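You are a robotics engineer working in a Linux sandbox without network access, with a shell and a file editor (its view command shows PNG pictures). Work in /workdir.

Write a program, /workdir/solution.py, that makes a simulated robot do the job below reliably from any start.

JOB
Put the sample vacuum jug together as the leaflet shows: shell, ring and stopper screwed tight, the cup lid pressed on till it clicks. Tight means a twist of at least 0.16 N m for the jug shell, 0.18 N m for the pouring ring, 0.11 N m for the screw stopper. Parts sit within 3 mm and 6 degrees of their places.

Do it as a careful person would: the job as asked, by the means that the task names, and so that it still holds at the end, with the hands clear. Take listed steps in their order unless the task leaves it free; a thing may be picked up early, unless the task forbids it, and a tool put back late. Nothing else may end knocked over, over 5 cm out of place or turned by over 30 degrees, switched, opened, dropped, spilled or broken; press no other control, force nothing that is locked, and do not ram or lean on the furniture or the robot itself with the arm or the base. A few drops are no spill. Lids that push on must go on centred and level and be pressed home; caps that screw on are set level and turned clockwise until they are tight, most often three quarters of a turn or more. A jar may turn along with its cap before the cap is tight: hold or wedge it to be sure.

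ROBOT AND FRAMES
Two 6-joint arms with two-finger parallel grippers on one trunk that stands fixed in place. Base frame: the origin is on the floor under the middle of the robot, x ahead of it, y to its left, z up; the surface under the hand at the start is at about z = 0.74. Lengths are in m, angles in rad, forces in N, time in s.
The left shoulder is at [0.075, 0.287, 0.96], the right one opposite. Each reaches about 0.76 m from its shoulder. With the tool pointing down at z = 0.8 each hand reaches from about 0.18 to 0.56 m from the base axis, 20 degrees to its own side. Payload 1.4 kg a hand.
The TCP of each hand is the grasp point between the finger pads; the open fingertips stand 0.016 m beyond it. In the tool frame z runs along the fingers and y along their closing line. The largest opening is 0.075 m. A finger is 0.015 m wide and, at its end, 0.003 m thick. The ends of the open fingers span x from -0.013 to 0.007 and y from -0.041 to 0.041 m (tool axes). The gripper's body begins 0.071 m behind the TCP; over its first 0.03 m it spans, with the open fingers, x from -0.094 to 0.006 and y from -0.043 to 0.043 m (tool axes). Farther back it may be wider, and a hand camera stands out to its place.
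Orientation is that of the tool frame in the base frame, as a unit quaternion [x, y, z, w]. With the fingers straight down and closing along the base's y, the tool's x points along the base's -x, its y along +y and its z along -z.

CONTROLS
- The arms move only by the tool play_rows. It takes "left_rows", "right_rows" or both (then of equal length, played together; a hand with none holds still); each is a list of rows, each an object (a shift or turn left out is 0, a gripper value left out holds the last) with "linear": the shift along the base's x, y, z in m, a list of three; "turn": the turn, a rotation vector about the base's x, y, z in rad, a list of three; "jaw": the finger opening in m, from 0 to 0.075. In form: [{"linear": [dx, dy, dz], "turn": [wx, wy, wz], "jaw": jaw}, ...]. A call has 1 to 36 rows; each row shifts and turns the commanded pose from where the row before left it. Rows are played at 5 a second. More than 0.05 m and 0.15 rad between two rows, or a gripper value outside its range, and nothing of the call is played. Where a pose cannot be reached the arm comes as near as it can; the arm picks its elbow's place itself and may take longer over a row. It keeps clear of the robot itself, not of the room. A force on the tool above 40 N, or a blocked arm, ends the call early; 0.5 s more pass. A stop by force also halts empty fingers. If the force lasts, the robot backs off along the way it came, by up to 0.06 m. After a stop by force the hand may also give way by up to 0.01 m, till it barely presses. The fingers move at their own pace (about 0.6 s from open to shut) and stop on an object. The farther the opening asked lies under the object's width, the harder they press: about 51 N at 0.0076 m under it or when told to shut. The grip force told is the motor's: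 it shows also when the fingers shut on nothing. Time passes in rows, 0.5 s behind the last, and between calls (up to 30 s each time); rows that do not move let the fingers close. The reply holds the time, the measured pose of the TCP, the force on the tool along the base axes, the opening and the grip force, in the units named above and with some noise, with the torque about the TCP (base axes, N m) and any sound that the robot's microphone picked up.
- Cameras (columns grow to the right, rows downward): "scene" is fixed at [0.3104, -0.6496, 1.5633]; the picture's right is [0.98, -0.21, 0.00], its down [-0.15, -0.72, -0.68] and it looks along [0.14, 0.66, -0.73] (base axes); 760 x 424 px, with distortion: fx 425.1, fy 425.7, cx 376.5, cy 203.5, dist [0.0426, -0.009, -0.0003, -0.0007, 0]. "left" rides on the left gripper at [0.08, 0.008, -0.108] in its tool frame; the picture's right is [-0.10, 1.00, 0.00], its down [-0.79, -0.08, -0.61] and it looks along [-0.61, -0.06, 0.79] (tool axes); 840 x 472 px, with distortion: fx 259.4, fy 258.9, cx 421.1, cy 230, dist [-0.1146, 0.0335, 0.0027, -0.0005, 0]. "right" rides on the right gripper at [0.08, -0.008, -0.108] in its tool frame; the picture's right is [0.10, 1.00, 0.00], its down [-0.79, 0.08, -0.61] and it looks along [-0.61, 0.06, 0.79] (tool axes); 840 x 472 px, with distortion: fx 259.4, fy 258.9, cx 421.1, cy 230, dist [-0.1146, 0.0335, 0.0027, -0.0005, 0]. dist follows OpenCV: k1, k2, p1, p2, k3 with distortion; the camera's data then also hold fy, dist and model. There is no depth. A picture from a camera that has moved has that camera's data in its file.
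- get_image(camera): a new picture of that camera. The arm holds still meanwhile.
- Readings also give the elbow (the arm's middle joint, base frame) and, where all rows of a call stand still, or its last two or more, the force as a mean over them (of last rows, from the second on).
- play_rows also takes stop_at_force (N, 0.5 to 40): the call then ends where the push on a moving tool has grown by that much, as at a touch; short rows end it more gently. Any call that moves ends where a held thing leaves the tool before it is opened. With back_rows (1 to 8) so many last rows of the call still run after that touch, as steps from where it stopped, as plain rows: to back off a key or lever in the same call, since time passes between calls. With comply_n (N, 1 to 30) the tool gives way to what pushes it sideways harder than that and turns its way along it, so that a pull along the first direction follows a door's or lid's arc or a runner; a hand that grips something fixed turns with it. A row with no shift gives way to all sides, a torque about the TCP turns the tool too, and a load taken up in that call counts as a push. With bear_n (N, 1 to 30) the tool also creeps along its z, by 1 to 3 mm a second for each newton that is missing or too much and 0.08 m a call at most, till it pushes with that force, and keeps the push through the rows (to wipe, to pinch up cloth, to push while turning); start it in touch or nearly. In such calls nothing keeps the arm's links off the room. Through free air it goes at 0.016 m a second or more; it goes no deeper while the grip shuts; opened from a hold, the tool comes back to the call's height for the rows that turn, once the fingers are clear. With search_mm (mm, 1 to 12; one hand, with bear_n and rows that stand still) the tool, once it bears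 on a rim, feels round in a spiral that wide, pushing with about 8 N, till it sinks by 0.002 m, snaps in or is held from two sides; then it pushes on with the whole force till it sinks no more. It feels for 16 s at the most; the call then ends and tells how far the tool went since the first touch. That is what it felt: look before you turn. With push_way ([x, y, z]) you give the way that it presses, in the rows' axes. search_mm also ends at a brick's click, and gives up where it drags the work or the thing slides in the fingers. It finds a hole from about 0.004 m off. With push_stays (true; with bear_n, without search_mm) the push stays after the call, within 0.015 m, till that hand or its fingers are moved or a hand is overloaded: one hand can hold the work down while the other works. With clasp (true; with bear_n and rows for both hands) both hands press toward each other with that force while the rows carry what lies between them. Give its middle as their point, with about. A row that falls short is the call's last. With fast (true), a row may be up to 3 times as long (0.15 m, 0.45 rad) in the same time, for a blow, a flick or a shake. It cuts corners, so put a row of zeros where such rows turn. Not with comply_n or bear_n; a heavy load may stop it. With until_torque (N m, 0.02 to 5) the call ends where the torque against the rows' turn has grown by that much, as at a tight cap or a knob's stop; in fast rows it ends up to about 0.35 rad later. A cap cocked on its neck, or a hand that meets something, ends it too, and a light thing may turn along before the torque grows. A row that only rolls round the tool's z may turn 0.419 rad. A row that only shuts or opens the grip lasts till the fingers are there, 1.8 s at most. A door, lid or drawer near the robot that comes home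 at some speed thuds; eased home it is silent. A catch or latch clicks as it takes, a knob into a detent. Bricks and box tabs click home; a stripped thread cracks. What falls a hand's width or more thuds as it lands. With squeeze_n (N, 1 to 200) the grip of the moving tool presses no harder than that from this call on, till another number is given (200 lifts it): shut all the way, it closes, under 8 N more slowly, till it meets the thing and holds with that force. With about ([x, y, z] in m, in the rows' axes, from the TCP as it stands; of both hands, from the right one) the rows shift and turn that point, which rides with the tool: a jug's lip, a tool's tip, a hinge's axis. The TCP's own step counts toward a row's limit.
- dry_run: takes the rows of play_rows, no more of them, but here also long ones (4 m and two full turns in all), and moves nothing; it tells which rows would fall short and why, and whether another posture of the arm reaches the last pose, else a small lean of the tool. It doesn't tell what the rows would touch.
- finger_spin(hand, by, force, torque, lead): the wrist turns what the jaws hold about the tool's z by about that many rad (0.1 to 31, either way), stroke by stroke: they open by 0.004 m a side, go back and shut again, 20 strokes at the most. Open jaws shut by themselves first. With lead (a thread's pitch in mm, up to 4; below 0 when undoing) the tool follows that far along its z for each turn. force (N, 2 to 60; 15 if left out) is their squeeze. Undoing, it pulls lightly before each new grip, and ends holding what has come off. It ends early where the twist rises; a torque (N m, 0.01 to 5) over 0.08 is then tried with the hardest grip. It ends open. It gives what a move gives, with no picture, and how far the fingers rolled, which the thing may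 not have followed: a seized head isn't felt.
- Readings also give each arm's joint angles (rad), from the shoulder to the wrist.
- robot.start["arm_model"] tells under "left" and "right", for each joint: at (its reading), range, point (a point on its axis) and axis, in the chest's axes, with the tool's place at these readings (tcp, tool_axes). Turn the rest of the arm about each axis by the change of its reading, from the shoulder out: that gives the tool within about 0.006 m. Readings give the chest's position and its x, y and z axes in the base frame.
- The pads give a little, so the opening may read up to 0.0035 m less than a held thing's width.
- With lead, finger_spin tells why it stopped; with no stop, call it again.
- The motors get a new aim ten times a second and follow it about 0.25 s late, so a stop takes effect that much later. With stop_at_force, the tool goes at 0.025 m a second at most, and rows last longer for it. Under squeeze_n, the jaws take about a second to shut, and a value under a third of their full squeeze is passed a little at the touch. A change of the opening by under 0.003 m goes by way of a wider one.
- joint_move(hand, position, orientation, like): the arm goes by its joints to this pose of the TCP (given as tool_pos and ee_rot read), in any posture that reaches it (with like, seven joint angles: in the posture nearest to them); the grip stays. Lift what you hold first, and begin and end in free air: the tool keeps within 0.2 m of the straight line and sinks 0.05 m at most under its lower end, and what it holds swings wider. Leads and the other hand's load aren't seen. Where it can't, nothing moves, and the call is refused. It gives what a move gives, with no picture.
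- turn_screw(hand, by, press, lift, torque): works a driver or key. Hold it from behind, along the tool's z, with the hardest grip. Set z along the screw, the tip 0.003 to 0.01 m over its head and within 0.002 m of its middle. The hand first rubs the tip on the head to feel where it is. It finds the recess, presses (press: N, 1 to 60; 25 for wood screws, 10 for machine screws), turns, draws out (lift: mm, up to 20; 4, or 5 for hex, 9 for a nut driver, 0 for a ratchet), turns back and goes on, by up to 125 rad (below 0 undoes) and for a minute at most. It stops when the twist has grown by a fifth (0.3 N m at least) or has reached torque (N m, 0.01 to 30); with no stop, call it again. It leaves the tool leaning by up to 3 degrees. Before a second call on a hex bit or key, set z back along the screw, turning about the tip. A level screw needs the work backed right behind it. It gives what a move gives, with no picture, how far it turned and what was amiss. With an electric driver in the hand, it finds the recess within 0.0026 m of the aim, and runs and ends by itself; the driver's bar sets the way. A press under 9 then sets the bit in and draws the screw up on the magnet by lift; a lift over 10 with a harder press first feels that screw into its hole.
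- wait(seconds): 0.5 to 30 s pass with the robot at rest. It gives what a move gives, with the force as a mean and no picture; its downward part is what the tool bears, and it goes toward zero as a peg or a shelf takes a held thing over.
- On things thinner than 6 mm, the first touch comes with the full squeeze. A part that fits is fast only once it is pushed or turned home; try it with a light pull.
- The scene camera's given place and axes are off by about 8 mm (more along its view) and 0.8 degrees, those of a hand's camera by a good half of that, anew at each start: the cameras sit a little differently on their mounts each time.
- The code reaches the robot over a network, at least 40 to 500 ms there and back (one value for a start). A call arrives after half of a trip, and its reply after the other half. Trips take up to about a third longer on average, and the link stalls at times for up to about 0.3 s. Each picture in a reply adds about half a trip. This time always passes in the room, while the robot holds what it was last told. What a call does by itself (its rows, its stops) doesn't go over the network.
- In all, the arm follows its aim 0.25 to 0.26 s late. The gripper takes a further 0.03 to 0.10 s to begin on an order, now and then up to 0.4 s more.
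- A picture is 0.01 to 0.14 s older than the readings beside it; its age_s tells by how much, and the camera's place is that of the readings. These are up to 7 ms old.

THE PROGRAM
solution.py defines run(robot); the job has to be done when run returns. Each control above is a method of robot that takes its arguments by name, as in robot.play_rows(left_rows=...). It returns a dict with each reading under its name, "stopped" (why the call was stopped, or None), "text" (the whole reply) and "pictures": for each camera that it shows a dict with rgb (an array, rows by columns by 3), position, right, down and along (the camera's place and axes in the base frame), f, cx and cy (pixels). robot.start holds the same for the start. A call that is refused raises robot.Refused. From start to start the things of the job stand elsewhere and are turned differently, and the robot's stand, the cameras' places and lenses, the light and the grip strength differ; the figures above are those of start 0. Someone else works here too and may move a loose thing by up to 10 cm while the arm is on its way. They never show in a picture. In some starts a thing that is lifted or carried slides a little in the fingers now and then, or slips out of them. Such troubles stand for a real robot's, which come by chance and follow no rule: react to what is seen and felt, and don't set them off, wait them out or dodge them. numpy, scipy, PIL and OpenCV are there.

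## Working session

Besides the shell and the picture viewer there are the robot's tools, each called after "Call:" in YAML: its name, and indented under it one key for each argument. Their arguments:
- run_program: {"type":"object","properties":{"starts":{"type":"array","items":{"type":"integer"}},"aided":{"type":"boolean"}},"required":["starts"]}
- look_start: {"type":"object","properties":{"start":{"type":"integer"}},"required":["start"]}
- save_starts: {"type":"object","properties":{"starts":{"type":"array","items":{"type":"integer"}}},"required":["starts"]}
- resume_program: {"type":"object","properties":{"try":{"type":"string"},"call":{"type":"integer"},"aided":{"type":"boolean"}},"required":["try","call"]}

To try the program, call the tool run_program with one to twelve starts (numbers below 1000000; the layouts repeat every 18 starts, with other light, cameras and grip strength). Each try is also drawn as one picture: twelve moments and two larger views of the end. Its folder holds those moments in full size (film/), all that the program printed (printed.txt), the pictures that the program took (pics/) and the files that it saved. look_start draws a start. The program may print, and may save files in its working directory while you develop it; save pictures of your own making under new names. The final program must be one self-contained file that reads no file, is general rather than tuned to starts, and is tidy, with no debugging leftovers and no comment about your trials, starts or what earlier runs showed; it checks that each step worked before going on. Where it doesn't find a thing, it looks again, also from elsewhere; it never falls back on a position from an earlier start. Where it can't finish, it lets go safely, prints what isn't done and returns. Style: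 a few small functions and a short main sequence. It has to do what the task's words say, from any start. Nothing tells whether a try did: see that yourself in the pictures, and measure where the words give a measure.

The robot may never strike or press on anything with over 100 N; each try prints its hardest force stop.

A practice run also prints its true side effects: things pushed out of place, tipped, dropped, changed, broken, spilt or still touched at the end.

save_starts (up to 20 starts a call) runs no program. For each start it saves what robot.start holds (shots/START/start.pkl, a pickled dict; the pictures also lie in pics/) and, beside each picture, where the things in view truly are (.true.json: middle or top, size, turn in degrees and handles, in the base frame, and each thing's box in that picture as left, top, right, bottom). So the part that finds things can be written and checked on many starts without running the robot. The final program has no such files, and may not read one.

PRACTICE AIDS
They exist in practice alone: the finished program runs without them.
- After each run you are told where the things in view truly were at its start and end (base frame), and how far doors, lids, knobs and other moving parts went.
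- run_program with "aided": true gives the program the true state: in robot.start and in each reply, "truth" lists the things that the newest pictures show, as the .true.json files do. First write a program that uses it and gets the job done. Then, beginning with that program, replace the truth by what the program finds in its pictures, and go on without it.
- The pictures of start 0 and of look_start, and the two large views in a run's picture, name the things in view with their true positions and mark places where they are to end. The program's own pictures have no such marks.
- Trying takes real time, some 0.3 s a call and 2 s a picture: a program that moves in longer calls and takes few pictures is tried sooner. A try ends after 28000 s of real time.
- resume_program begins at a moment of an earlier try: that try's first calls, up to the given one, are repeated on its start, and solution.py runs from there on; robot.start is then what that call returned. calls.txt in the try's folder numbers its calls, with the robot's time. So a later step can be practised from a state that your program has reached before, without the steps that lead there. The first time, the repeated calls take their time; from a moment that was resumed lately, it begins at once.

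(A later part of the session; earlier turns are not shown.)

```bash
cd /workdir && cp -r src src_ctx10 && cat src/b_things.py
```

```text
# ---------------------------------------------------------------- the things and their shapes

TABLE_Z, BOARD_Z = 0.740, 0.749
BOARD_HALF = np.array([0.16, 0.44])
FIXTURES = {"post": (-0.010, -0.190), "socket": (-0.125, -0.275)}  # on the board, from its middle

# Sections of the turned shapes: (radius, height) in mm, counter-clockwise.
SECTIONS = {
    "base": [(0, 0), (51, 0.6), (51, 9.5), (46, 9.5), (46, 19.9), (43.4, 22), (43.2, 3.1), (7.7, 3.1), (6.6, 8.1), (0, 8.1)],
    "cushion": [(8.6, 0), (29, 0), (29, 13), (26.9, 13), (26.9, 8), (8.6, 8)],
    "liner": [(0, 0), (23, 0), (40, 18), (40, 98.7), (22.7, 124.6), (17.3, 124.6), (17.3, 159.7), (15, 160), (15, 110), (0, 110)],
    "seal": [(18.3, 0), (22.4, 0), (22.4, 11.8), (18.3, 11.8)],
    "shell": [(47.5, 0), (50.3, 0), (50.3, 104.8), (46.9, 112), (43.5, 119), (30.3, 138.7), (25.8, 138.7), (25.8, 167.4),
              (23, 168.2), (23, 139), (47.5, 104)],
    "handle": [(26.8, 0), (31.1, 0), (31.1, 14.1), (26.8, 14.1)],
    "ring": [(26.5, 0), (29.5, 0), (29.5, 20), (22, 20), (20.8, 30), (16.5, 30), (15.6, 16.5), (26.5, 16.5)],
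    "stopper": [(0, 0), (13.6, 0), (13.6, 28.4), (19.3, 28.4), (18.7, 44.4), (0, 46)],
    "cup": [(23, 0), (27.3, 0), (27.1, 33.4), (0, 34), (0, 31), (23, 31)],
    "post": [(0, 0), (50.2, 0), (50.2, 22), (30.7, 22), (30.7, 95), (25.3, 95), (25.3, 111), (0, 111)],
    "socket": [(14, 0), (20, 0), (20, 12), (14, 12)],
}
REVERSIBLE = ("cushion", "ring", "stopper", "cup")  # short parts that can land on their side or their head
BOW = np.array([(31, 0, 7), (70, 0, 7), (80.2, 0, -36), (75.5, 0, -75.3), (60, 0, -85)]) * MM
BOW_RADIUS = 6.1 * MM
COLOURS = {"base": "teal", "cushion": "red", "liner": "grey", "seal": "grey", "shell": "teal", "handle": "teal",
           "ring": "grey", "stopper": "black", "cup": "teal"}


class Turned:
    """A solid of revolution about the z axis of its frame."""

    def __init__(self, section, frame=np.eye(4)):
        self.corners, self.frame = np.array(section, float) * MM, frame
        self.sides = np.roll(self.corners, -1, 0) - self.corners
        self.ways = unit(self.sides)
        self.normals = self.ways[:, ::-1] * (1, -1)
        self.radius, self.height = self.corners.max(0)

    def hides(self, points, eye):
        """Which of the points lie behind the solid, seen from eye."""
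        back = inverse(self.frame)
        p = carry(back, points)
        ray = carry(back, eye) - p
        rise = np.where(np.abs(self.sides[:, 1]) < 1e-6, 1e-6, self.sides[:, 1])
        slope, above = self.sides[:, 0] / rise, p[:, 2:] - self.corners[:, 1]
        r0, r1 = self.corners[:, 0] + slope * above, slope * ray[:, 2:]
        a = (ray[:, :2] ** 2).sum(1)[:, None] - r1 * r1
        b = (p[:, :2] * ray[:, :2]).sum(1)[:, None] - r0 * r1
        square = b * b - a * ((p[:, :2] ** 2).sum(1)[:, None] - r0 * r0)
        t = (np.sqrt(np.maximum(square, 0)) * np.array([-1, 1])[:, None, None] - b) / (a + 1e-30)
        along = (above + t * ray[:, 2:]) / rise
        return ((square > 0) & (t > 0) & (t < 1) & (along >= 0) & (along <= 1)).any((0, 2))

    def outline(self, eye, step):
        """Points on the rims and flanks seen from eye, with their tangents and outward normals."""
        x, y, z = carry(inverse(self.frame), eye)
        facing, rows = np.arctan2(y, x), []
        for i, (corner, side, way, normal) in enumerate(zip(self.corners, self.sides, self.ways, self.normals)):
            if corner[0] > 0 and way @ self.ways[i - 1] < 0.85:
                angles = facing + np.linspace(0, 2 * np.pi, max(8, int(2 * np.pi * corner[0] / step)), endpoint=False)
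                rows.append(np.c_[angles, np.tile([*corner, 0, 0, 1, *unit(normal + self.normals[i - 1])], (len(angles), 1))])
            graze = (normal @ corner - normal[1] * z) / (normal[0] * np.hypot(x, y) + 1e-12)
            if normal[0] > 1e-3 and abs(graze) < 1:
                count = max(1, int(np.linalg.norm(side) / step))
                spots = corner + ((np.arange(count) + 0.5) / count)[:, None] * side
                for angle in facing + np.arccos(graze) * np.array([1, -1]):
                    rows.append(np.c_[np.full(count, angle), spots, np.tile([*way, 0, *normal], (count, 1))])
        angle, r, h, tr, th, around, nr, nh = np.vstack(rows).T[:, :, None]
        out = np.c_[np.cos(angle), np.sin(angle), 0 * angle]
        axes = self.frame[:3, :3].T
        return (carry(self.frame, r * out + h * UP), (tr * out + th * UP + around * np.cross(UP, out)) @ axes,
                (nr * out + nh * UP) @ axes)

    def skin(self, step):
        """Points spread over the surface."""
        rings = [corner + side * f for corner, side in zip(self.corners, self.sides)
                 for f in np.arange(0, 1, step / np.linalg.norm(side))]
        return carry(self.frame, np.array([(r * np.cos(a), r * np.sin(a), h) for r, h in rings
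                                           for a in np.linspace(0, 2 * np.pi, max(6, int(2 * np.pi * r / step)), endpoint=False)]))

    def distance(self, points):
        """Distance of points from the surface, below zero inside."""
        p = carry(inverse(self.frame), points)
        rel = np.c_[np.hypot(p[:, 0], p[:, 1]), p[:, 2]][:, None] - self.corners
        along = np.clip((rel * self.sides).sum(2) / (self.sides ** 2).sum(1), 0, 1)
        apart = np.linalg.norm(rel - along[..., None] * self.sides, axis=2)
        apart[:, (self.corners[:, 0] == 0) & (self.sides[:, 0] == 0)] = 1
        level = rel[..., 1] / np.where(self.sides[:, 1] == 0, 1e-12, self.sides[:, 1])
        inside = ((level >= 0) & (level < 1) & (level * self.sides[:, 0] > rel[..., 0])).sum(1) % 2
        return apart.min(1) * (1 - 2 * inside)


def rod(start, end, radius):
    length = np.linalg.norm(end - start) / MM
    return Turned([(0, 0), (radius / MM, 0), (radius / MM, length), (0, length)], aligned(shift(*start), unit(end - start)))


class Thing:
    """A rigid thing: its solids and, once found, its pose (origin in the middle of its foot)."""

    def __init__(self, name, pose=None):
        self.name, self.pose, self.picked_at = name, pose, None
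        self.solids = [Turned(SECTIONS[name])]
        self.radius, self.height = self.solids[0].radius, self.solids[0].height
        if name == "handle":
            self.solids += [rod(a, b, BOW_RADIUS) for a, b in zip(BOW, BOW[1:])]
        self.skins = [solid.skin(self.radius / 3.5) for solid in self.solids]
        self.skin = np.vstack(self.skins)
        self.middle = (self.skin.min(0) + self.skin.max(0)) / 2
        self.size = np.linalg.norm(self.skin - self.middle, axis=1).max()

    def pieces(self, pose=None):
        """Sets of points whose hulls cover the thing."""
        return [carry(self.pose if pose is None else pose, skin) for skin in self.skins]

    def hides(self, points, eye, pose=None):
        back = inverse(self.pose if pose is None else pose)
        return np.any([solid.hides(carry(back, points), carry(back, eye)) for solid in self.solids], 0)

    def outline(self, eye, step, pose):
        parts = [solid.outline(carry(inverse(pose), eye), step) for solid in self.solids]
        parts[1:] = [[a[np.abs(part[1] @ solid.frame[:3, 2]) > 0.9] for a in part] for part, solid in zip(parts[1:], self.solids[1:])]
        points, tangents, normals = (np.vstack(column) for column in zip(*parts))
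        seen = ~self.hides(carry(pose, points + 0.3 * MM * normals), eye, pose)
        return carry(pose, points[seen]), tangents[seen] @ pose[:3, :3].T

    def distance(self, points, pose=None):
        """Distance of points from the surface; a lower bound for those that are far off."""
        local = carry(inverse(self.pose if pose is None else pose), points)
        apart = np.linalg.norm(local - self.middle, axis=1) - self.size
        near = apart < 0.08
        if near.any():
            apart[near] = np.min([solid.distance(local[near]) for solid in self.solids], 0)
        return apart


class Balls:
    """Balls, as rows of x, y, z and radius, that stand in a camera's way."""

    def __init__(self, rows):
        self.middles, self.radii = rows[:, :3], rows[:, 3]

    def hides(self, points, eye):
        along = np.clip(unit(points - eye) @ (self.middles - eye).T, 0, None)
        inside = self.radii ** 2 - ((self.middles - eye) ** 2).sum(1) + along ** 2
        return ((inside > 0) & (along - np.sqrt(np.abs(inside)) < np.linalg.norm(points - eye, axis=1)[:, None])).any(1)


class Group:
    """Things that move as one, with its origin at pose."""

    def __init__(self, pose, things):
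        self.pose, self.members = pose, [(thing, inverse(pose) @ thing.pose) for thing in things]

    def pieces(self):
        return [piece for thing, place in self.members for piece in thing.pieces(self.pose @ place)]

    def hides(self, points, eye, pose=None):
        pose = self.pose if pose is None else pose
        return np.any([thing.hides(points, eye, pose @ place) for thing, place in self.members], 0)

    def contours(self, eye, step, pose):
        return [thing.outline(eye, step, pose @ place) for thing, place in self.members]

    def outline(self, eye, step, pose):
        points, tangents = (np.vstack(column) for column in zip(*self.contours(eye, step, pose)))
        seen = ~self.hides(points + 3 * MM * unit(eye - points), eye, pose)
        return points[seen], tangents[seen]


class Board(Group):
    """The work board with its two wooden fixtures; the origin is the middle of its top."""
    name = "board" #D

    def __init__(self, pose):
        super().__init__(pose, [Thing(name, pose @ shift(*place)) for name, place in FIXTURES.items()])

    def margins(self):
        """Sets of points whose hulls cover the leaflet, the tub and the board's edges."""
        def box(low, high):
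            return np.array(list(itertools.product(*np.linspace(low, high, 7).T)))

        leaflet = box((0.172, -0.185, -0.009), (0.18, 0.27, 0.265))
        leaflet[:, 0] += 0.7 * (leaflet[:, 2] + 0.009)
        corners = np.c_[BOARD_HALF * [(-1, -1), (1, -1), (1, 1), (-1, 1), (-1, -1)], np.zeros(5)]
        edges = [box(a - 0.009 * UP, b) for ends in itertools.pairwise(corners) for a, b in itertools.pairwise(np.linspace(*ends, 16))]
        return [carry(self.pose, points) for points in (leaflet, box((-0.35, -0.7, 0), (-0.08, -0.47, 0.09)), *edges)]

    def contours(self, eye, step, pose):
        lines = super().contours(eye, step, pose)
        corners = carry(pose, np.c_[BOARD_HALF * [(-1, -1), (1, -1), (1, 1), (-1, 1)], np.zeros(4)])
        for a, b in zip(corners, np.roll(corners, -1, 0)):
            points, way = np.linspace(a, b, int(np.linalg.norm(b - a) / step / 1.5)), unit(b - a)
            for drop in (0, BOARD_Z - TABLE_Z)[:1 + ((eye - a) @ np.cross(way, UP) > 0.05)]:
                lines.append((points - drop * UP, np.tile(way, (len(points), 1))))
        return lines

    def inside(self, points):
        """How far points lie within the board's edge, seen from above."""
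        return (BOARD_HALF - np.abs(carry(inverse(self.pose), points)[..., :2])).min(-1)

    def on_table(self, points):
        """Which points lie over the part of the table that is in reach."""
        x, y, _ = carry(inverse(self.pose), points).T
        return (points[:, 0] > 0.18) & (x > -0.39) & (x < 0.19) & (y > -0.56) & (y < 0.62)

    def floor(self, points):
        return np.where(self.inside(points) > 0, BOARD_Z, TABLE_Z)

    def ground(self, points):
        """Distance from the table and the board's plate."""
        return np.minimum(points[:, 2] - TABLE_Z, np.maximum(-self.inside(points), points[:, 2] - BOARD_Z))

    def distance(self, points):
        """Distance from the fixtures, the leaflet behind the board, the tub beside it and the robot's platform and mast."""
        x, y, z = (carry(inverse(self.pose), points) + (BOARD_Z - TABLE_Z) * UP).T
        leaflet = np.max([(0.172 + 0.7 * z - x) / 1.22, np.abs(y - 0.04) - 0.23, z - 0.27], 0)
        tub = np.max([y + 0.467, x + 0.075, z - 0.1], 0)
        platform = np.maximum(points[:, 0] - 0.164, points[:, 2] - 0.864)
        mast = np.hypot(points[:, 0], points[:, 1]) - 0.025
        fixtures = [thing.distance(points, self.pose @ place) for thing, place in self.members]
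        return np.min([leaflet, tub, platform, mast, *fixtures], 0)
```

```bash
cd /workdir && sed -n 1,152p src/c_vision.py; cat src/e_find.py; cat smoke.py
```

```text
# ---------------------------------------------------------------- seeing

# One finger in the tool frame (mm, y from its pad outwards): its pointed end and its root.
FINGER = [np.array(piece) * MM for piece in (
    [(7, 0, 15.3), (-6, 0, 15.3), (7, 2.5, 15.3), (-6, 2.5, 15.3), (7, 0, -12), (7, 7, -12), (-27, 0, -12), (-20, 7, -12)],
    [(7, 0, -12), (7, 7, -12), (-27, 0, -12), (-20, 7, -12), (7, 23, -50), (7, 25, -71), (7, 3, -71), (-66, 3, -63), (-45, 24, -71)])]
FINGER_EDGE = np.array([(-39.9, 0.5, -28.3), (-6.7, -0.5, 14.3), (5.9, -0.2, 15.1), (6.7, 2.5, 14.8), (7.2, 7, -12.7), (7.5, 22.4, -50.2)]) * MM
PALM = np.array(list(itertools.product((8, -94), (-50, 50), (-63, -100)))) * MM


def sample(image, pixels):
    flat = pixels.reshape(-1, 2).astype(np.float32)
    rows = np.resize(flat, (len(flat) // 4096 + 1, 4096 if len(flat) > 4095 else len(flat) + 1, 2))
    values = cv2.remap(image, rows, None, cv2.INTER_LINEAR, borderMode=cv2.BORDER_REPLICATE)
    return values.reshape(-1, *image.shape[2:])[:len(flat)].reshape(*pixels.shape[:-1], *image.shape[2:])


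def camera_pose(picture):
    pose = shift(*picture["position"])
    pose[:3, :3] = Rotation.from_matrix(np.array([picture[k] for k in ("right", "down", "along")]).T).as_matrix()
    return pose


class View:
    """One picture of a hand camera, with the joint angles at which it was taken."""

    def __init__(self, arm, picture):
        self.arm, self.rgb, self.width = arm, picture["rgb"], arm.width
        self.wobble, self.doubt, self.blockers = np.zeros(6), WOBBLE, []
        self.q = joints_for(arm.side, camera_pose(picture) @ inverse(arm.given_mount))
        self.focal = np.array([picture["f"], picture.get("fy", picture["f"])], np.float32)
        self.centre = np.array([picture["cx"] - 0.8, picture["cy"] - 1.0], np.float32)
        self.lens = [float(k) for k in picture.get("dist", np.zeros(4))[:4]]
        self.mask = self.gripper_mask()

    @property
    def pose(self):
        return nudged(self.arm.tool_at(self.q) @ self.arm.mount, self.wobble)

    def effect(self):
        """How the camera's pose changes with each of the arm's errors."""
        pose, errors, columns = self.pose, self.arm.errors, []
        for change in np.eye(len(errors)) * 1e-5:
            self.arm.set_errors(errors + change)
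            columns.append(gap(pose, self.pose) / 1e-5)
        self.arm.set_errors(errors)
        return np.array(columns).T

    def colours(self, blur):
        """The picture with its greys made neutral and of middle brightness."""
        return cv2.GaussianBlur((self.rgb * self.arm.gain).astype(np.float32), (0, 0), blur)

    def pixels(self, local):
        """Pixels of points in the camera's frame; far off the picture where they are not in front."""
        k1, k2, p1, p2 = self.lens
        depth = np.maximum(local[..., 2], 1e-3)
        x, y = np.clip(local[..., 0] / depth, -4, 4), np.clip(local[..., 1] / depth, -4, 4)
        r2 = x * x + y * y
        scale = 1 + r2 * (k1 + k2 * r2) + 2 * (p1 * y + p2 * x)
        return np.stack([x * scale + p2 * r2, y * scale + p1 * r2], -1) * self.focal + self.centre

    def project(self, points):
        return self.pixels(carry(inverse(self.pose).astype(points.dtype), points))

    def rays(self, pixels):
        """The directions in which the pixels look."""
        flat = (pixels - self.centre) / self.focal
        rays = np.c_[flat, np.ones(len(flat))]
        for _ in range(8):
            rays[:, :2] += 0.7 * (pixels - self.pixels(rays)) / self.focal
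        return rays @ self.pose[:3, :3].T

    def gripper_mask(self):
        mask = np.zeros(self.rgb.shape[:2], np.uint8)
        fingers = [(piece + (0, self.width / 2, 0)) * (1, side, 1) for piece in FINGER for side in (1, -1)]
        for corners in fingers + [PALM]:
            hull = cv2.convexHull(self.pixels(carry(inverse(self.arm.mount), corners)).round().astype(np.int32))
            cv2.fillConvexPoly(mask, hull, 1)
        mask[[0, -1]] = mask[:, [0, -1]] = 1
        return cv2.dilate(mask, cv2.getStructuringElement(cv2.MORPH_ELLIPSE, (7, 7)))

    def uncovered(self, pieces):
        """Where the picture shows neither the gripper nor the hull of any of the pieces."""
        mask = self.mask.copy()
        for piece in pieces:
            cv2.fillConvexPoly(mask, cv2.convexHull(self.project(piece).round().astype(np.int32)), 1)
        return cv2.dilate(mask, np.ones((7, 7))) == 0

    def shows(self, pixels):
        return sample(self.mask, pixels) == 0

    def sees(self, points, things):
        """Which of the points are in the picture and hidden neither by the gripper nor by the things."""
        eye, seen = self.pose[:3, 3], self.shows(self.project(points))
        for thing in [*self.blockers, *things]:
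            if seen.any():
                seen[seen] = ~thing.hides(points[seen] + MM * unit(eye - points[seen]), eye)
        return seen

    def outline(self, thing, pose, others=(), spacing=3):
        """Outline of the thing at pose, without what the gripper or the others hide."""
        eye = self.pose[:3, 3]
        step = max(1.5 * MM, spacing * np.linalg.norm(eye - pose[:3, 3]) / self.focal[0])
        points, tangents = thing.outline(eye, step, pose)
        seen = self.sees(points, [other for other in dict.fromkeys(others) if other is not thing])
        return points[seen], tangents[seen]

    def edges(self, points, tangents, reach):
        """The strongest edges across each outline point: offsets (px), strengths (0 to 1) and px per m."""
        back = inverse(self.pose)
        local = carry(back, points)
        at = self.pixels(local)
        along = unit(self.pixels(local + 1e-4 * tangents @ back[:3, :3].T) - at)
        across = along[:, ::-1] * (1, -1)
        gain = np.stack([((self.pixels(local + 1e-5 * axis) - at) * across).sum(1) / 1e-5 for axis in back[:3, :3].T], 1)
        steps = np.arange(-reach - 1, reach + 1.1, 0.5)
        line = at[:, None] + steps[:, None] * across[:, None]
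        light = (self.colours(0.6) / 128) ** 2
        light = np.mean([sample(light, line + k * along[:, None]) for k in (-1, 0, 1)], 0)
        slope = np.linalg.norm(light[:, 2:] - light[:, :-2], axis=2)
        before, peak, after = slope[:, :-2], slope[:, 1:-1], slope[:, 2:]
        offsets = steps[2:-2] + np.clip(0.25 * (before - after) / np.minimum(before - 2 * peak + after, -1e-9), -0.5, 0.5)
        contrast = 64 * peak / np.sqrt(light[:, 2:-2].mean(2) + 0.02)
        contrast *= (peak >= before) & (peak > after) & self.shows(line[:, 2:-2])
        best = np.argsort(-contrast, 1)[:, :6]
        return np.take_along_axis(offsets, best, 1), np.clip((np.take_along_axis(contrast, best, 1) - 4) / 14, 0, 1), gain

    def edge_distances(self):
        """For each of eight directions, how far (in quarter pixels) each pixel is from an edge that runs that way."""
        image = np.sqrt(self.colours(0.9) + 8) * 100
        slopes = [cv2.Sobel(image, -1, *way) for way in ((1, 0), (0, 1))]
        strongest = np.hypot(*slopes).argmax(2)[..., None]
        dx, dy = (np.take_along_axis(slope, strongest, 2)[..., 0] for slope in slopes)
        grain = np.median(np.hypot(dx, dy))
        edges = cv2.Canny(dx.astype(np.int16), dy.astype(np.int16), 30 + 2 * grain, 60 + 3 * grain, L2gradient=True) * (self.mask == 0) > 0
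        way = np.arctan2(dx, -dy) * (8 / np.pi)
        return np.array([np.minimum(4 * cv2.distanceTransform((~edges | (np.abs((way - i + 4) % 8 - 4) > 0.9)).astype(np.uint8), cv2.DIST_L2, 3), 255)
                         for i in range(8)]).astype(np.uint8)


def colour_match(rgb, colour):
    """From 0 to 1: how well balanced pixels match a named colour."""
    r, g, b = np.moveaxis(rgb, -1, 0) + 6
    warm, yellow, bright = (r - g) / (r + g), (g - b) / (g + b), (r + g + b) / 3
    margins = {"teal": [(-warm - 0.06) / 0.08, (yellow + 0.13) / 0.04],
               "red": [(warm - 0.17) / 0.08, (warm - yellow - 0.05) / 0.08],
               "wood": [(warm - 0.04) / 0.04, (yellow - 0.1) / 0.06, (yellow - warm + 0.02) / 0.04],
               "black": [(115 - bright) / 30, (0.14 - np.abs(warm)) / 0.06],
               "grey": [(0.14 - np.abs(warm)) / 0.06, (0.16 - yellow) / 0.06]}[colour]
    return np.clip(np.min(margins, 0), 0, 1).astype(np.float32)


# ---------------------------------------------------------------- finding the parts

# Joint angles, the same for either arm, that hold the hand well above everything on the table.
SURVEY = np.array([(-0.54, 0.14, 1.52, 1.38, 1.52, -0.54), (-0.24, 0.45, 1.15, 1.13, 1.75, -0.77), (0.22, 0.62, 0.88, 1.35, 1.6, -0.6),
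                   (0.65, 0.35, 1.25, 1.10, 1.80, 0.98), (0.92, 0.40, 1.28, 1.38, 1.60, -0.38), (0.42, 0.06, 1.68, 1.38, 1.25, 0.30),
                   (-0.05, -0.22, 1.75, 1.28, 1.19, -1.1)])
PARKED = np.array([-0.93, -0.07, 1.72, 1.30, 1.57, -0.42])
FOUND = 0.45  # the least match at which a search has found a part
SIGHTS = unit(np.array([way for way in itertools.product(range(-3, 4), repeat=3) if np.abs(way).max() == 3], np.float32))


class Search:
    """Looks for one part in some views, among the things that are known; it rests lift above the table."""

    def __init__(self, part, views, known, lift):
        self.part, self.views, self.board, self.lift = part, views, known[0], lift
        self.skin = (part.skin - part.middle)[RANDOM.permutation(len(part.skin))[:150]].astype(np.float32)
        self.templates = np.array([self.template(sight) for sight in SIGHTS], np.float32)
        self.edge_maps = [view.edge_distances() for view in views]
        pieces = [piece for thing in known for piece in thing.pieces()]
        self.free = [view.uncovered(pieces) for view in views]
        self.colour = [colour_match(view.colours(1.2), COLOURS[part.name]) for view in views]
        self.seeds = np.vstack([self.sightings(*maps, pieces + self.board.margins()) for maps in zip(views, self.edge_maps, self.colour)])

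    def template(self, sight):
        """Outline points seen from one side, the same a little farther along the outline, and some surface points."""
        points, tangents = self.part.outline(self.part.middle + 0.33 * sight, self.part.radius / 8, np.eye(4))
        picks = np.linspace(0, len(points) - 1, 44).astype(int)
        return np.vstack([points[picks] - self.part.middle, (points + MM * tangents)[picks] - self.part.middle, self.skin[:12]])

    def sightings(self, view, edge_map, colour, explained):
        """Places over the table at which the view may show an unexplained edge of the part."""
        rows, columns = np.nonzero((edge_map.min(0) == 0) & (cv2.dilate(colour, np.ones((3, 3))) * view.uncovered(explained) > 0.5))
        rays, eye = view.rays(np.c_[columns, rows]), view.pose[:3, 3]
        heights = TABLE_Z + RANDOM.uniform(0, 0.01 + self.part.size * 1.4, len(rays))
        places = eye + rays * ((heights - eye[2]) / np.minimum(rays[:, 2], -1e-3))[:, None]
        return places[self.board.on_table(places)]

    def drop(self, turns, middles):
        """Lowers or raises the middles until the part, turned so, rests on what is below."""
        points = self.skin @ turns.transpose(0, 2, 1) + middles[:, None]
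        middles[:, 2] += (self.board.floor(points) - points[..., 2]).max(1) + self.lift
        return turns.astype(np.float32), middles.astype(np.float32)

    def scores(self, turns, middles, blur):
        """How well the part, turned and placed so, agrees with the edges and colours in the views."""
        closeness = np.exp(-0.5 * (np.arange(256) / 4 / blur) ** 2).astype(np.float32)
        total = weights = 0
        for view, edge_map, free, colour in zip(self.views, self.edge_maps, self.free, self.colour):
            camera = view.pose.astype(np.float32)
            sights = (((camera[:3, 3] - middles)[:, None] @ turns)[:, 0] @ SIGHTS.T).argmax(1)
            local = (middles - camera[:3, 3]) @ camera[:3, :3]
            pixels = view.pixels(self.templates[sights] @ (turns.transpose(0, 2, 1) @ camera[:3, :3]) + local[:, None])
            along = pixels[:, 44:88] - pixels[:, :44]
            way = np.rint(np.arctan2(along[..., 1], along[..., 0]) * (8 / np.pi)).astype(int)
            columns, rows = (np.clip(pixels[..., i] + 0.5, 0, free.shape[1 - i] - 1).astype(int) for i in (0, 1))
            at = rows[:, :44], columns[:, :44]
            agree = closeness[edge_map[(way % 8, *at)]] - 0.7 * closeness[edge_map[((way + 4) % 8, *at)]]
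            nearness = 1 / np.linalg.norm(local, axis=1)
            total = total + (agree * free[at]).mean(1) * (0.15 + colour[rows[:, 88:], columns[:, 88:]].mean(1)) * nearness
            weights = weights + free[at].mean(1) * nearness
        return total / (weights + 3)

    def guesses(self, turns, spin):
        """The best poses, well apart, in which the part could rest; turns are its likely attitudes, spin their doubt."""
        if not len(self.seeds):
            return []
        middles = RANDOM.choice(self.seeds, len(turns)) - turns.apply(RANDOM.choice(self.skin, len(turns)))
        for blur, count in ((5, 120), (4, 80), (3, 60), (2.5, 40), (2, 30), (1.5, 20), (1.5, 4)):
            batches = zip(*(np.array_split(rows, 1 + len(rows) // 1000) for rows in (turns.as_matrix(), middles)))
            order = np.argsort(-np.concatenate([self.scores(*self.drop(*batch), blur) for batch in batches]))[:3000]
            kinds, best = np.c_[middles / 0.015, turns.apply(UP) / 0.4, turns.apply((self.part.middle[0] / 0.01, 0, 0))], []
            while len(order) and len(best) < count:
                best.append(order[0])
                order = order[np.linalg.norm(kinds[order] - kinds[order[0]], axis=1) > 1]
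            picks = np.repeat(best, 30)
            noise = RANDOM.normal(size=(len(picks), 6)) * RANDOM.uniform(0.3, 1, (len(picks), 1)) * (np.arange(len(picks)) % 30 > 0)[:, None] * blur
            middles, turns = middles[picks] + noise[:, :3] * 2 * MM, Rotation.from_rotvec(noise[:, 3:] * spin) * turns[picks]
        return [nudged(np.eye(4), np.r_[middle, way]) @ shift(*-self.part.middle) for middle, way in zip(middles[::30], turns[::30].as_rotvec())]


def attitudes(part, tip):
    """Random attitudes in which the part may rest, a round one tipped over by tip, and the doubt in them."""
    if part.name == "handle":
        return Rotation.random(30000, RANDOM), np.full(3, 0.06)
    yaws = RANDOM.uniform(-np.pi, np.pi, 5000 + int(7000 * np.sin(tip)))
    return Rotation.from_euler("ZY", np.c_[yaws, np.full(len(yaws), tip)]), np.array([0.02, 0.02, 0.06])


def colour_share(part, views, others):
    """How much of the part's place has its colour in the views."""
    shares, skin = [], carry(part.pose, part.skin[::3])
    for view in views:
        pixels = view.project(skin)[view.sees(skin, [other for other in others if other is not part])]
        shares += list(colour_match(sample(view.colours(0.8), pixels), COLOURS[part.name]))
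    return np.sum(shares) / (len(shares) + 1)


def lies(part, pose):
    """Whether a round part at pose is on its side."""
    return bool(part.name != "handle" and 45 * DEG < lean(pose) < 135 * DEG)


def upturned(part, pose):
    """Whether a short part at pose stands on its head."""
    return bool(part.name in REVERSIBLE and lean(pose) >= 135 * DEG)


def end_for_end(part):
    return shift(z=part.height) @ turn(0, np.pi)


def refit(part, views, others, reach=12, tilt=1.5):
    """Corrects the pose of a part at rest; returns how well it matches, from 0 to 1."""
    middle = shift(*carry(part.pose, part.middle))
    spin = tilt * (part.name == "handle" or lies(part, part.pose)) * 2
    spread = doubt(np.array([reach / 2.5, reach / 2.5, 2]), np.array([tilt, tilt, spin]), middle, part.pose[:3, 3])
    match = adjust(views, {part: spread}, (reach, 4, 2.5), others, tries=200)[part]
    return match * min(1, colour_share(part, views, others) / 0.45)


def come_to_rest(part, board):
    """Stands a part that is nearly upright, and clear of the board's edge, flat on the table or the board."""
    inside, low = board.inside(part.pose[:3, 3]), part.pose[2, 3] < BOARD_Z + 8 * MM
    if low and lean(part.pose) < 5 * DEG and part.name != "handle" and not -part.radius - 2 * MM < inside < 2 * MM:
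        middle = carry(part.pose, part.middle)
        part.pose = aligned(part.pose, UP)
        part.pose[:3, 3] = *middle[:2], board.floor(middle)


def nearest(views, part):
    middle = carry(part.pose, part.middle[None])
    showing = [view for view in views if view.shows(view.project(middle))[0]]
    return sorted(showing, key=lambda view: np.linalg.norm(view.pose[:3, 3] - middle))[:7]


def best_fit(part, poses, views, others, tilt=6):
    """Sets the part to the pose, near one of the given ones, that best matches the nearest views; returns that match."""
    found = [(0, part.pose)]
    for part.pose in poses:
        found.append((refit(part, nearest(views, part), others, 7, tilt), part.pose))
    log("  fit", part.name, np.round([m for m, _ in found[1:]], 2)) #D
    match, part.pose = max(found, key=lambda pair: pair[0])
    return match


def tell_ends(part, views, others):
    """Turns the part's pose end for end if that explains more of the edges in the views; returns the match."""
    found = []
    for pose in (part.pose, part.pose @ end_for_end(part)):
        match = best_fit(part, [pose], views, others)
        length = sum(len(view.outline(part, part.pose, others)[0]) for view in nearest(views, part))
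        found.append(((match - 0.3) * length / (1.2 if upturned(part, pose) else 1), match, part.pose))
    log("  fit ends", part.name, [(round(e), round(m, 2), round(lean(p) / DEG)) for e, m, p in found]) #D
    _, match, part.pose = max(found, key=lambda option: option[0])
    return match


def find(part, views, others, lift=0.0):
    """Searches the table for the part, upright, on its side and upside down, and sets its pose; returns how well it matches."""
    search = Search(part, views, others, lift)
    for tip, enough in ((0, FOUND + 0.1), (90 * DEG, FOUND), (180 * DEG, 0)):
        earlier = [] if part.pose is None else [part.pose]
        match = best_fit(part, earlier + search.guesses(*attitudes(part, tip)), views, others)
        if match > enough:
            break
    return tell_ends(part, views, others) if part.name in REVERSIBLE and match > 0.3 else match


# runs solution.py against a crude kinematic stand-in, only to catch crashes. usage: smoke.py RUN CALL
import sys,os,pickle,numpy as np,glob
sys.path.insert(0,'/workdir')
os.makedirs('/tmp/smoke',exist_ok=True); os.chdir('/tmp/smoke')
import solution as S
from scipy.spatial.transform import Rotation
start,calls=pickle.load(open(f'/workdir/runs/{sys.argv[1]}/rec.pkl','rb'))
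n=int(sys.argv[2]); last=start
for c in calls[:n]:
    if 'left_tool_pos' in c[2]: last=c[2]
pics=pickle.load(open('/workdir/shots/0/start.pkl','rb'))['pictures']
class Robot:
    Refused=type('Refused',(Exception,),{})
    def __init__(s):
        s.start=start; s.T={h:S.links(S.SIDE[h],np.delete(last[h+'_joint angles'],2))[-1] for h in S.SIDE}; s.w={h:last[h+'_width'] for h in S.SIDE}
        st=pickle.load(open('/workdir/shots/0/start.pkl','rb'))
        s.M={h:S.inverse(S.links(S.SIDE[h],np.delete(st[h+'_joint angles'],2))[-1])@S.camera_pose(pics[h]) for h in S.SIDE}
    def reply(s):
        r={'stopped':None,'text':'','clock':0}
        for h,T in s.T.items():
            r.update({h+'_tool_pos':T[:3,3].tolist(),h+'_joint angles':np.insert(S.joints_for(S.SIDE[h],T),2,0).tolist(),h+'_width':s.w[h],h+'_contact_force':[0,0,0],h+'_moment':[0,0,0],h+'_grasp_force':50})
        return r
    def play_rows(s,**k):
        for h in S.SIDE:
            rows=k.get(h+'_rows') or []
            assert len(rows)<=36
            for r in rows:
                st=np.r_[r.get('linear',[0,0,0]),r.get('turn',[0,0,0])]
                assert np.linalg.norm(st[:3])<=0.05 and np.linalg.norm(st[3:])<=0.15,st
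                s.T[h]=S.nudged(s.T[h],st.astype(float))
                if 'jaw' in r: s.w[h]=r['jaw'] or 0.04
        import json; json.dumps(k)
        return s.reply()
    def wait(s,seconds): return s.reply()
    def get_image(s,camera):
        p=dict(pics[camera]); p['rgb']=p['rgb']*0+100
        if camera!='scene':
            C=s.T[camera]@s.M[camera]; p.update(position=C[:3,3],right=C[:3,0],down=C[:3,1],along=C[:3,2])
        return {'pictures':{camera:p}}
S.adjust=lambda views,doubts,*a,**k:{t:0.6 for t in doubts}
S.colour_share=lambda *a:1
S.seated=lambda *a:True
def gf(arm,part,width): arm.play([],jaw=width,rest=1); R.closed=R.calls
S.shut_on=gf
R=Robot(); R.calls=0; R.closed=0
_rep=R.reply
def rep():
    r=_rep(); R.calls+=1
    if R.calls%90>70:
        for h in S.SIDE: r[h+'_moment']=[0,0,0.1+0.02*(R.calls%90-70)]
        r['heard']='snap'
    return r
R.reply=rep
def main(robot):
    bench=S.resumed(f'/workdir/runs/{sys.argv[1]}/ck_{sys.argv[4]}.pkl',robot)
    for a in bench.arms: R.T[a.name]=a.command.copy()
    S.withdraw(bench); S.assemble(bench); S.log('done')
S.dev_run(main)(R); out=open('out.txt').read().split('\n'); print(len(out)); print('\n'.join(l[:200] for l in out[-int(sys.argv[3]) if len(sys.argv)>3 else -6:]))
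```

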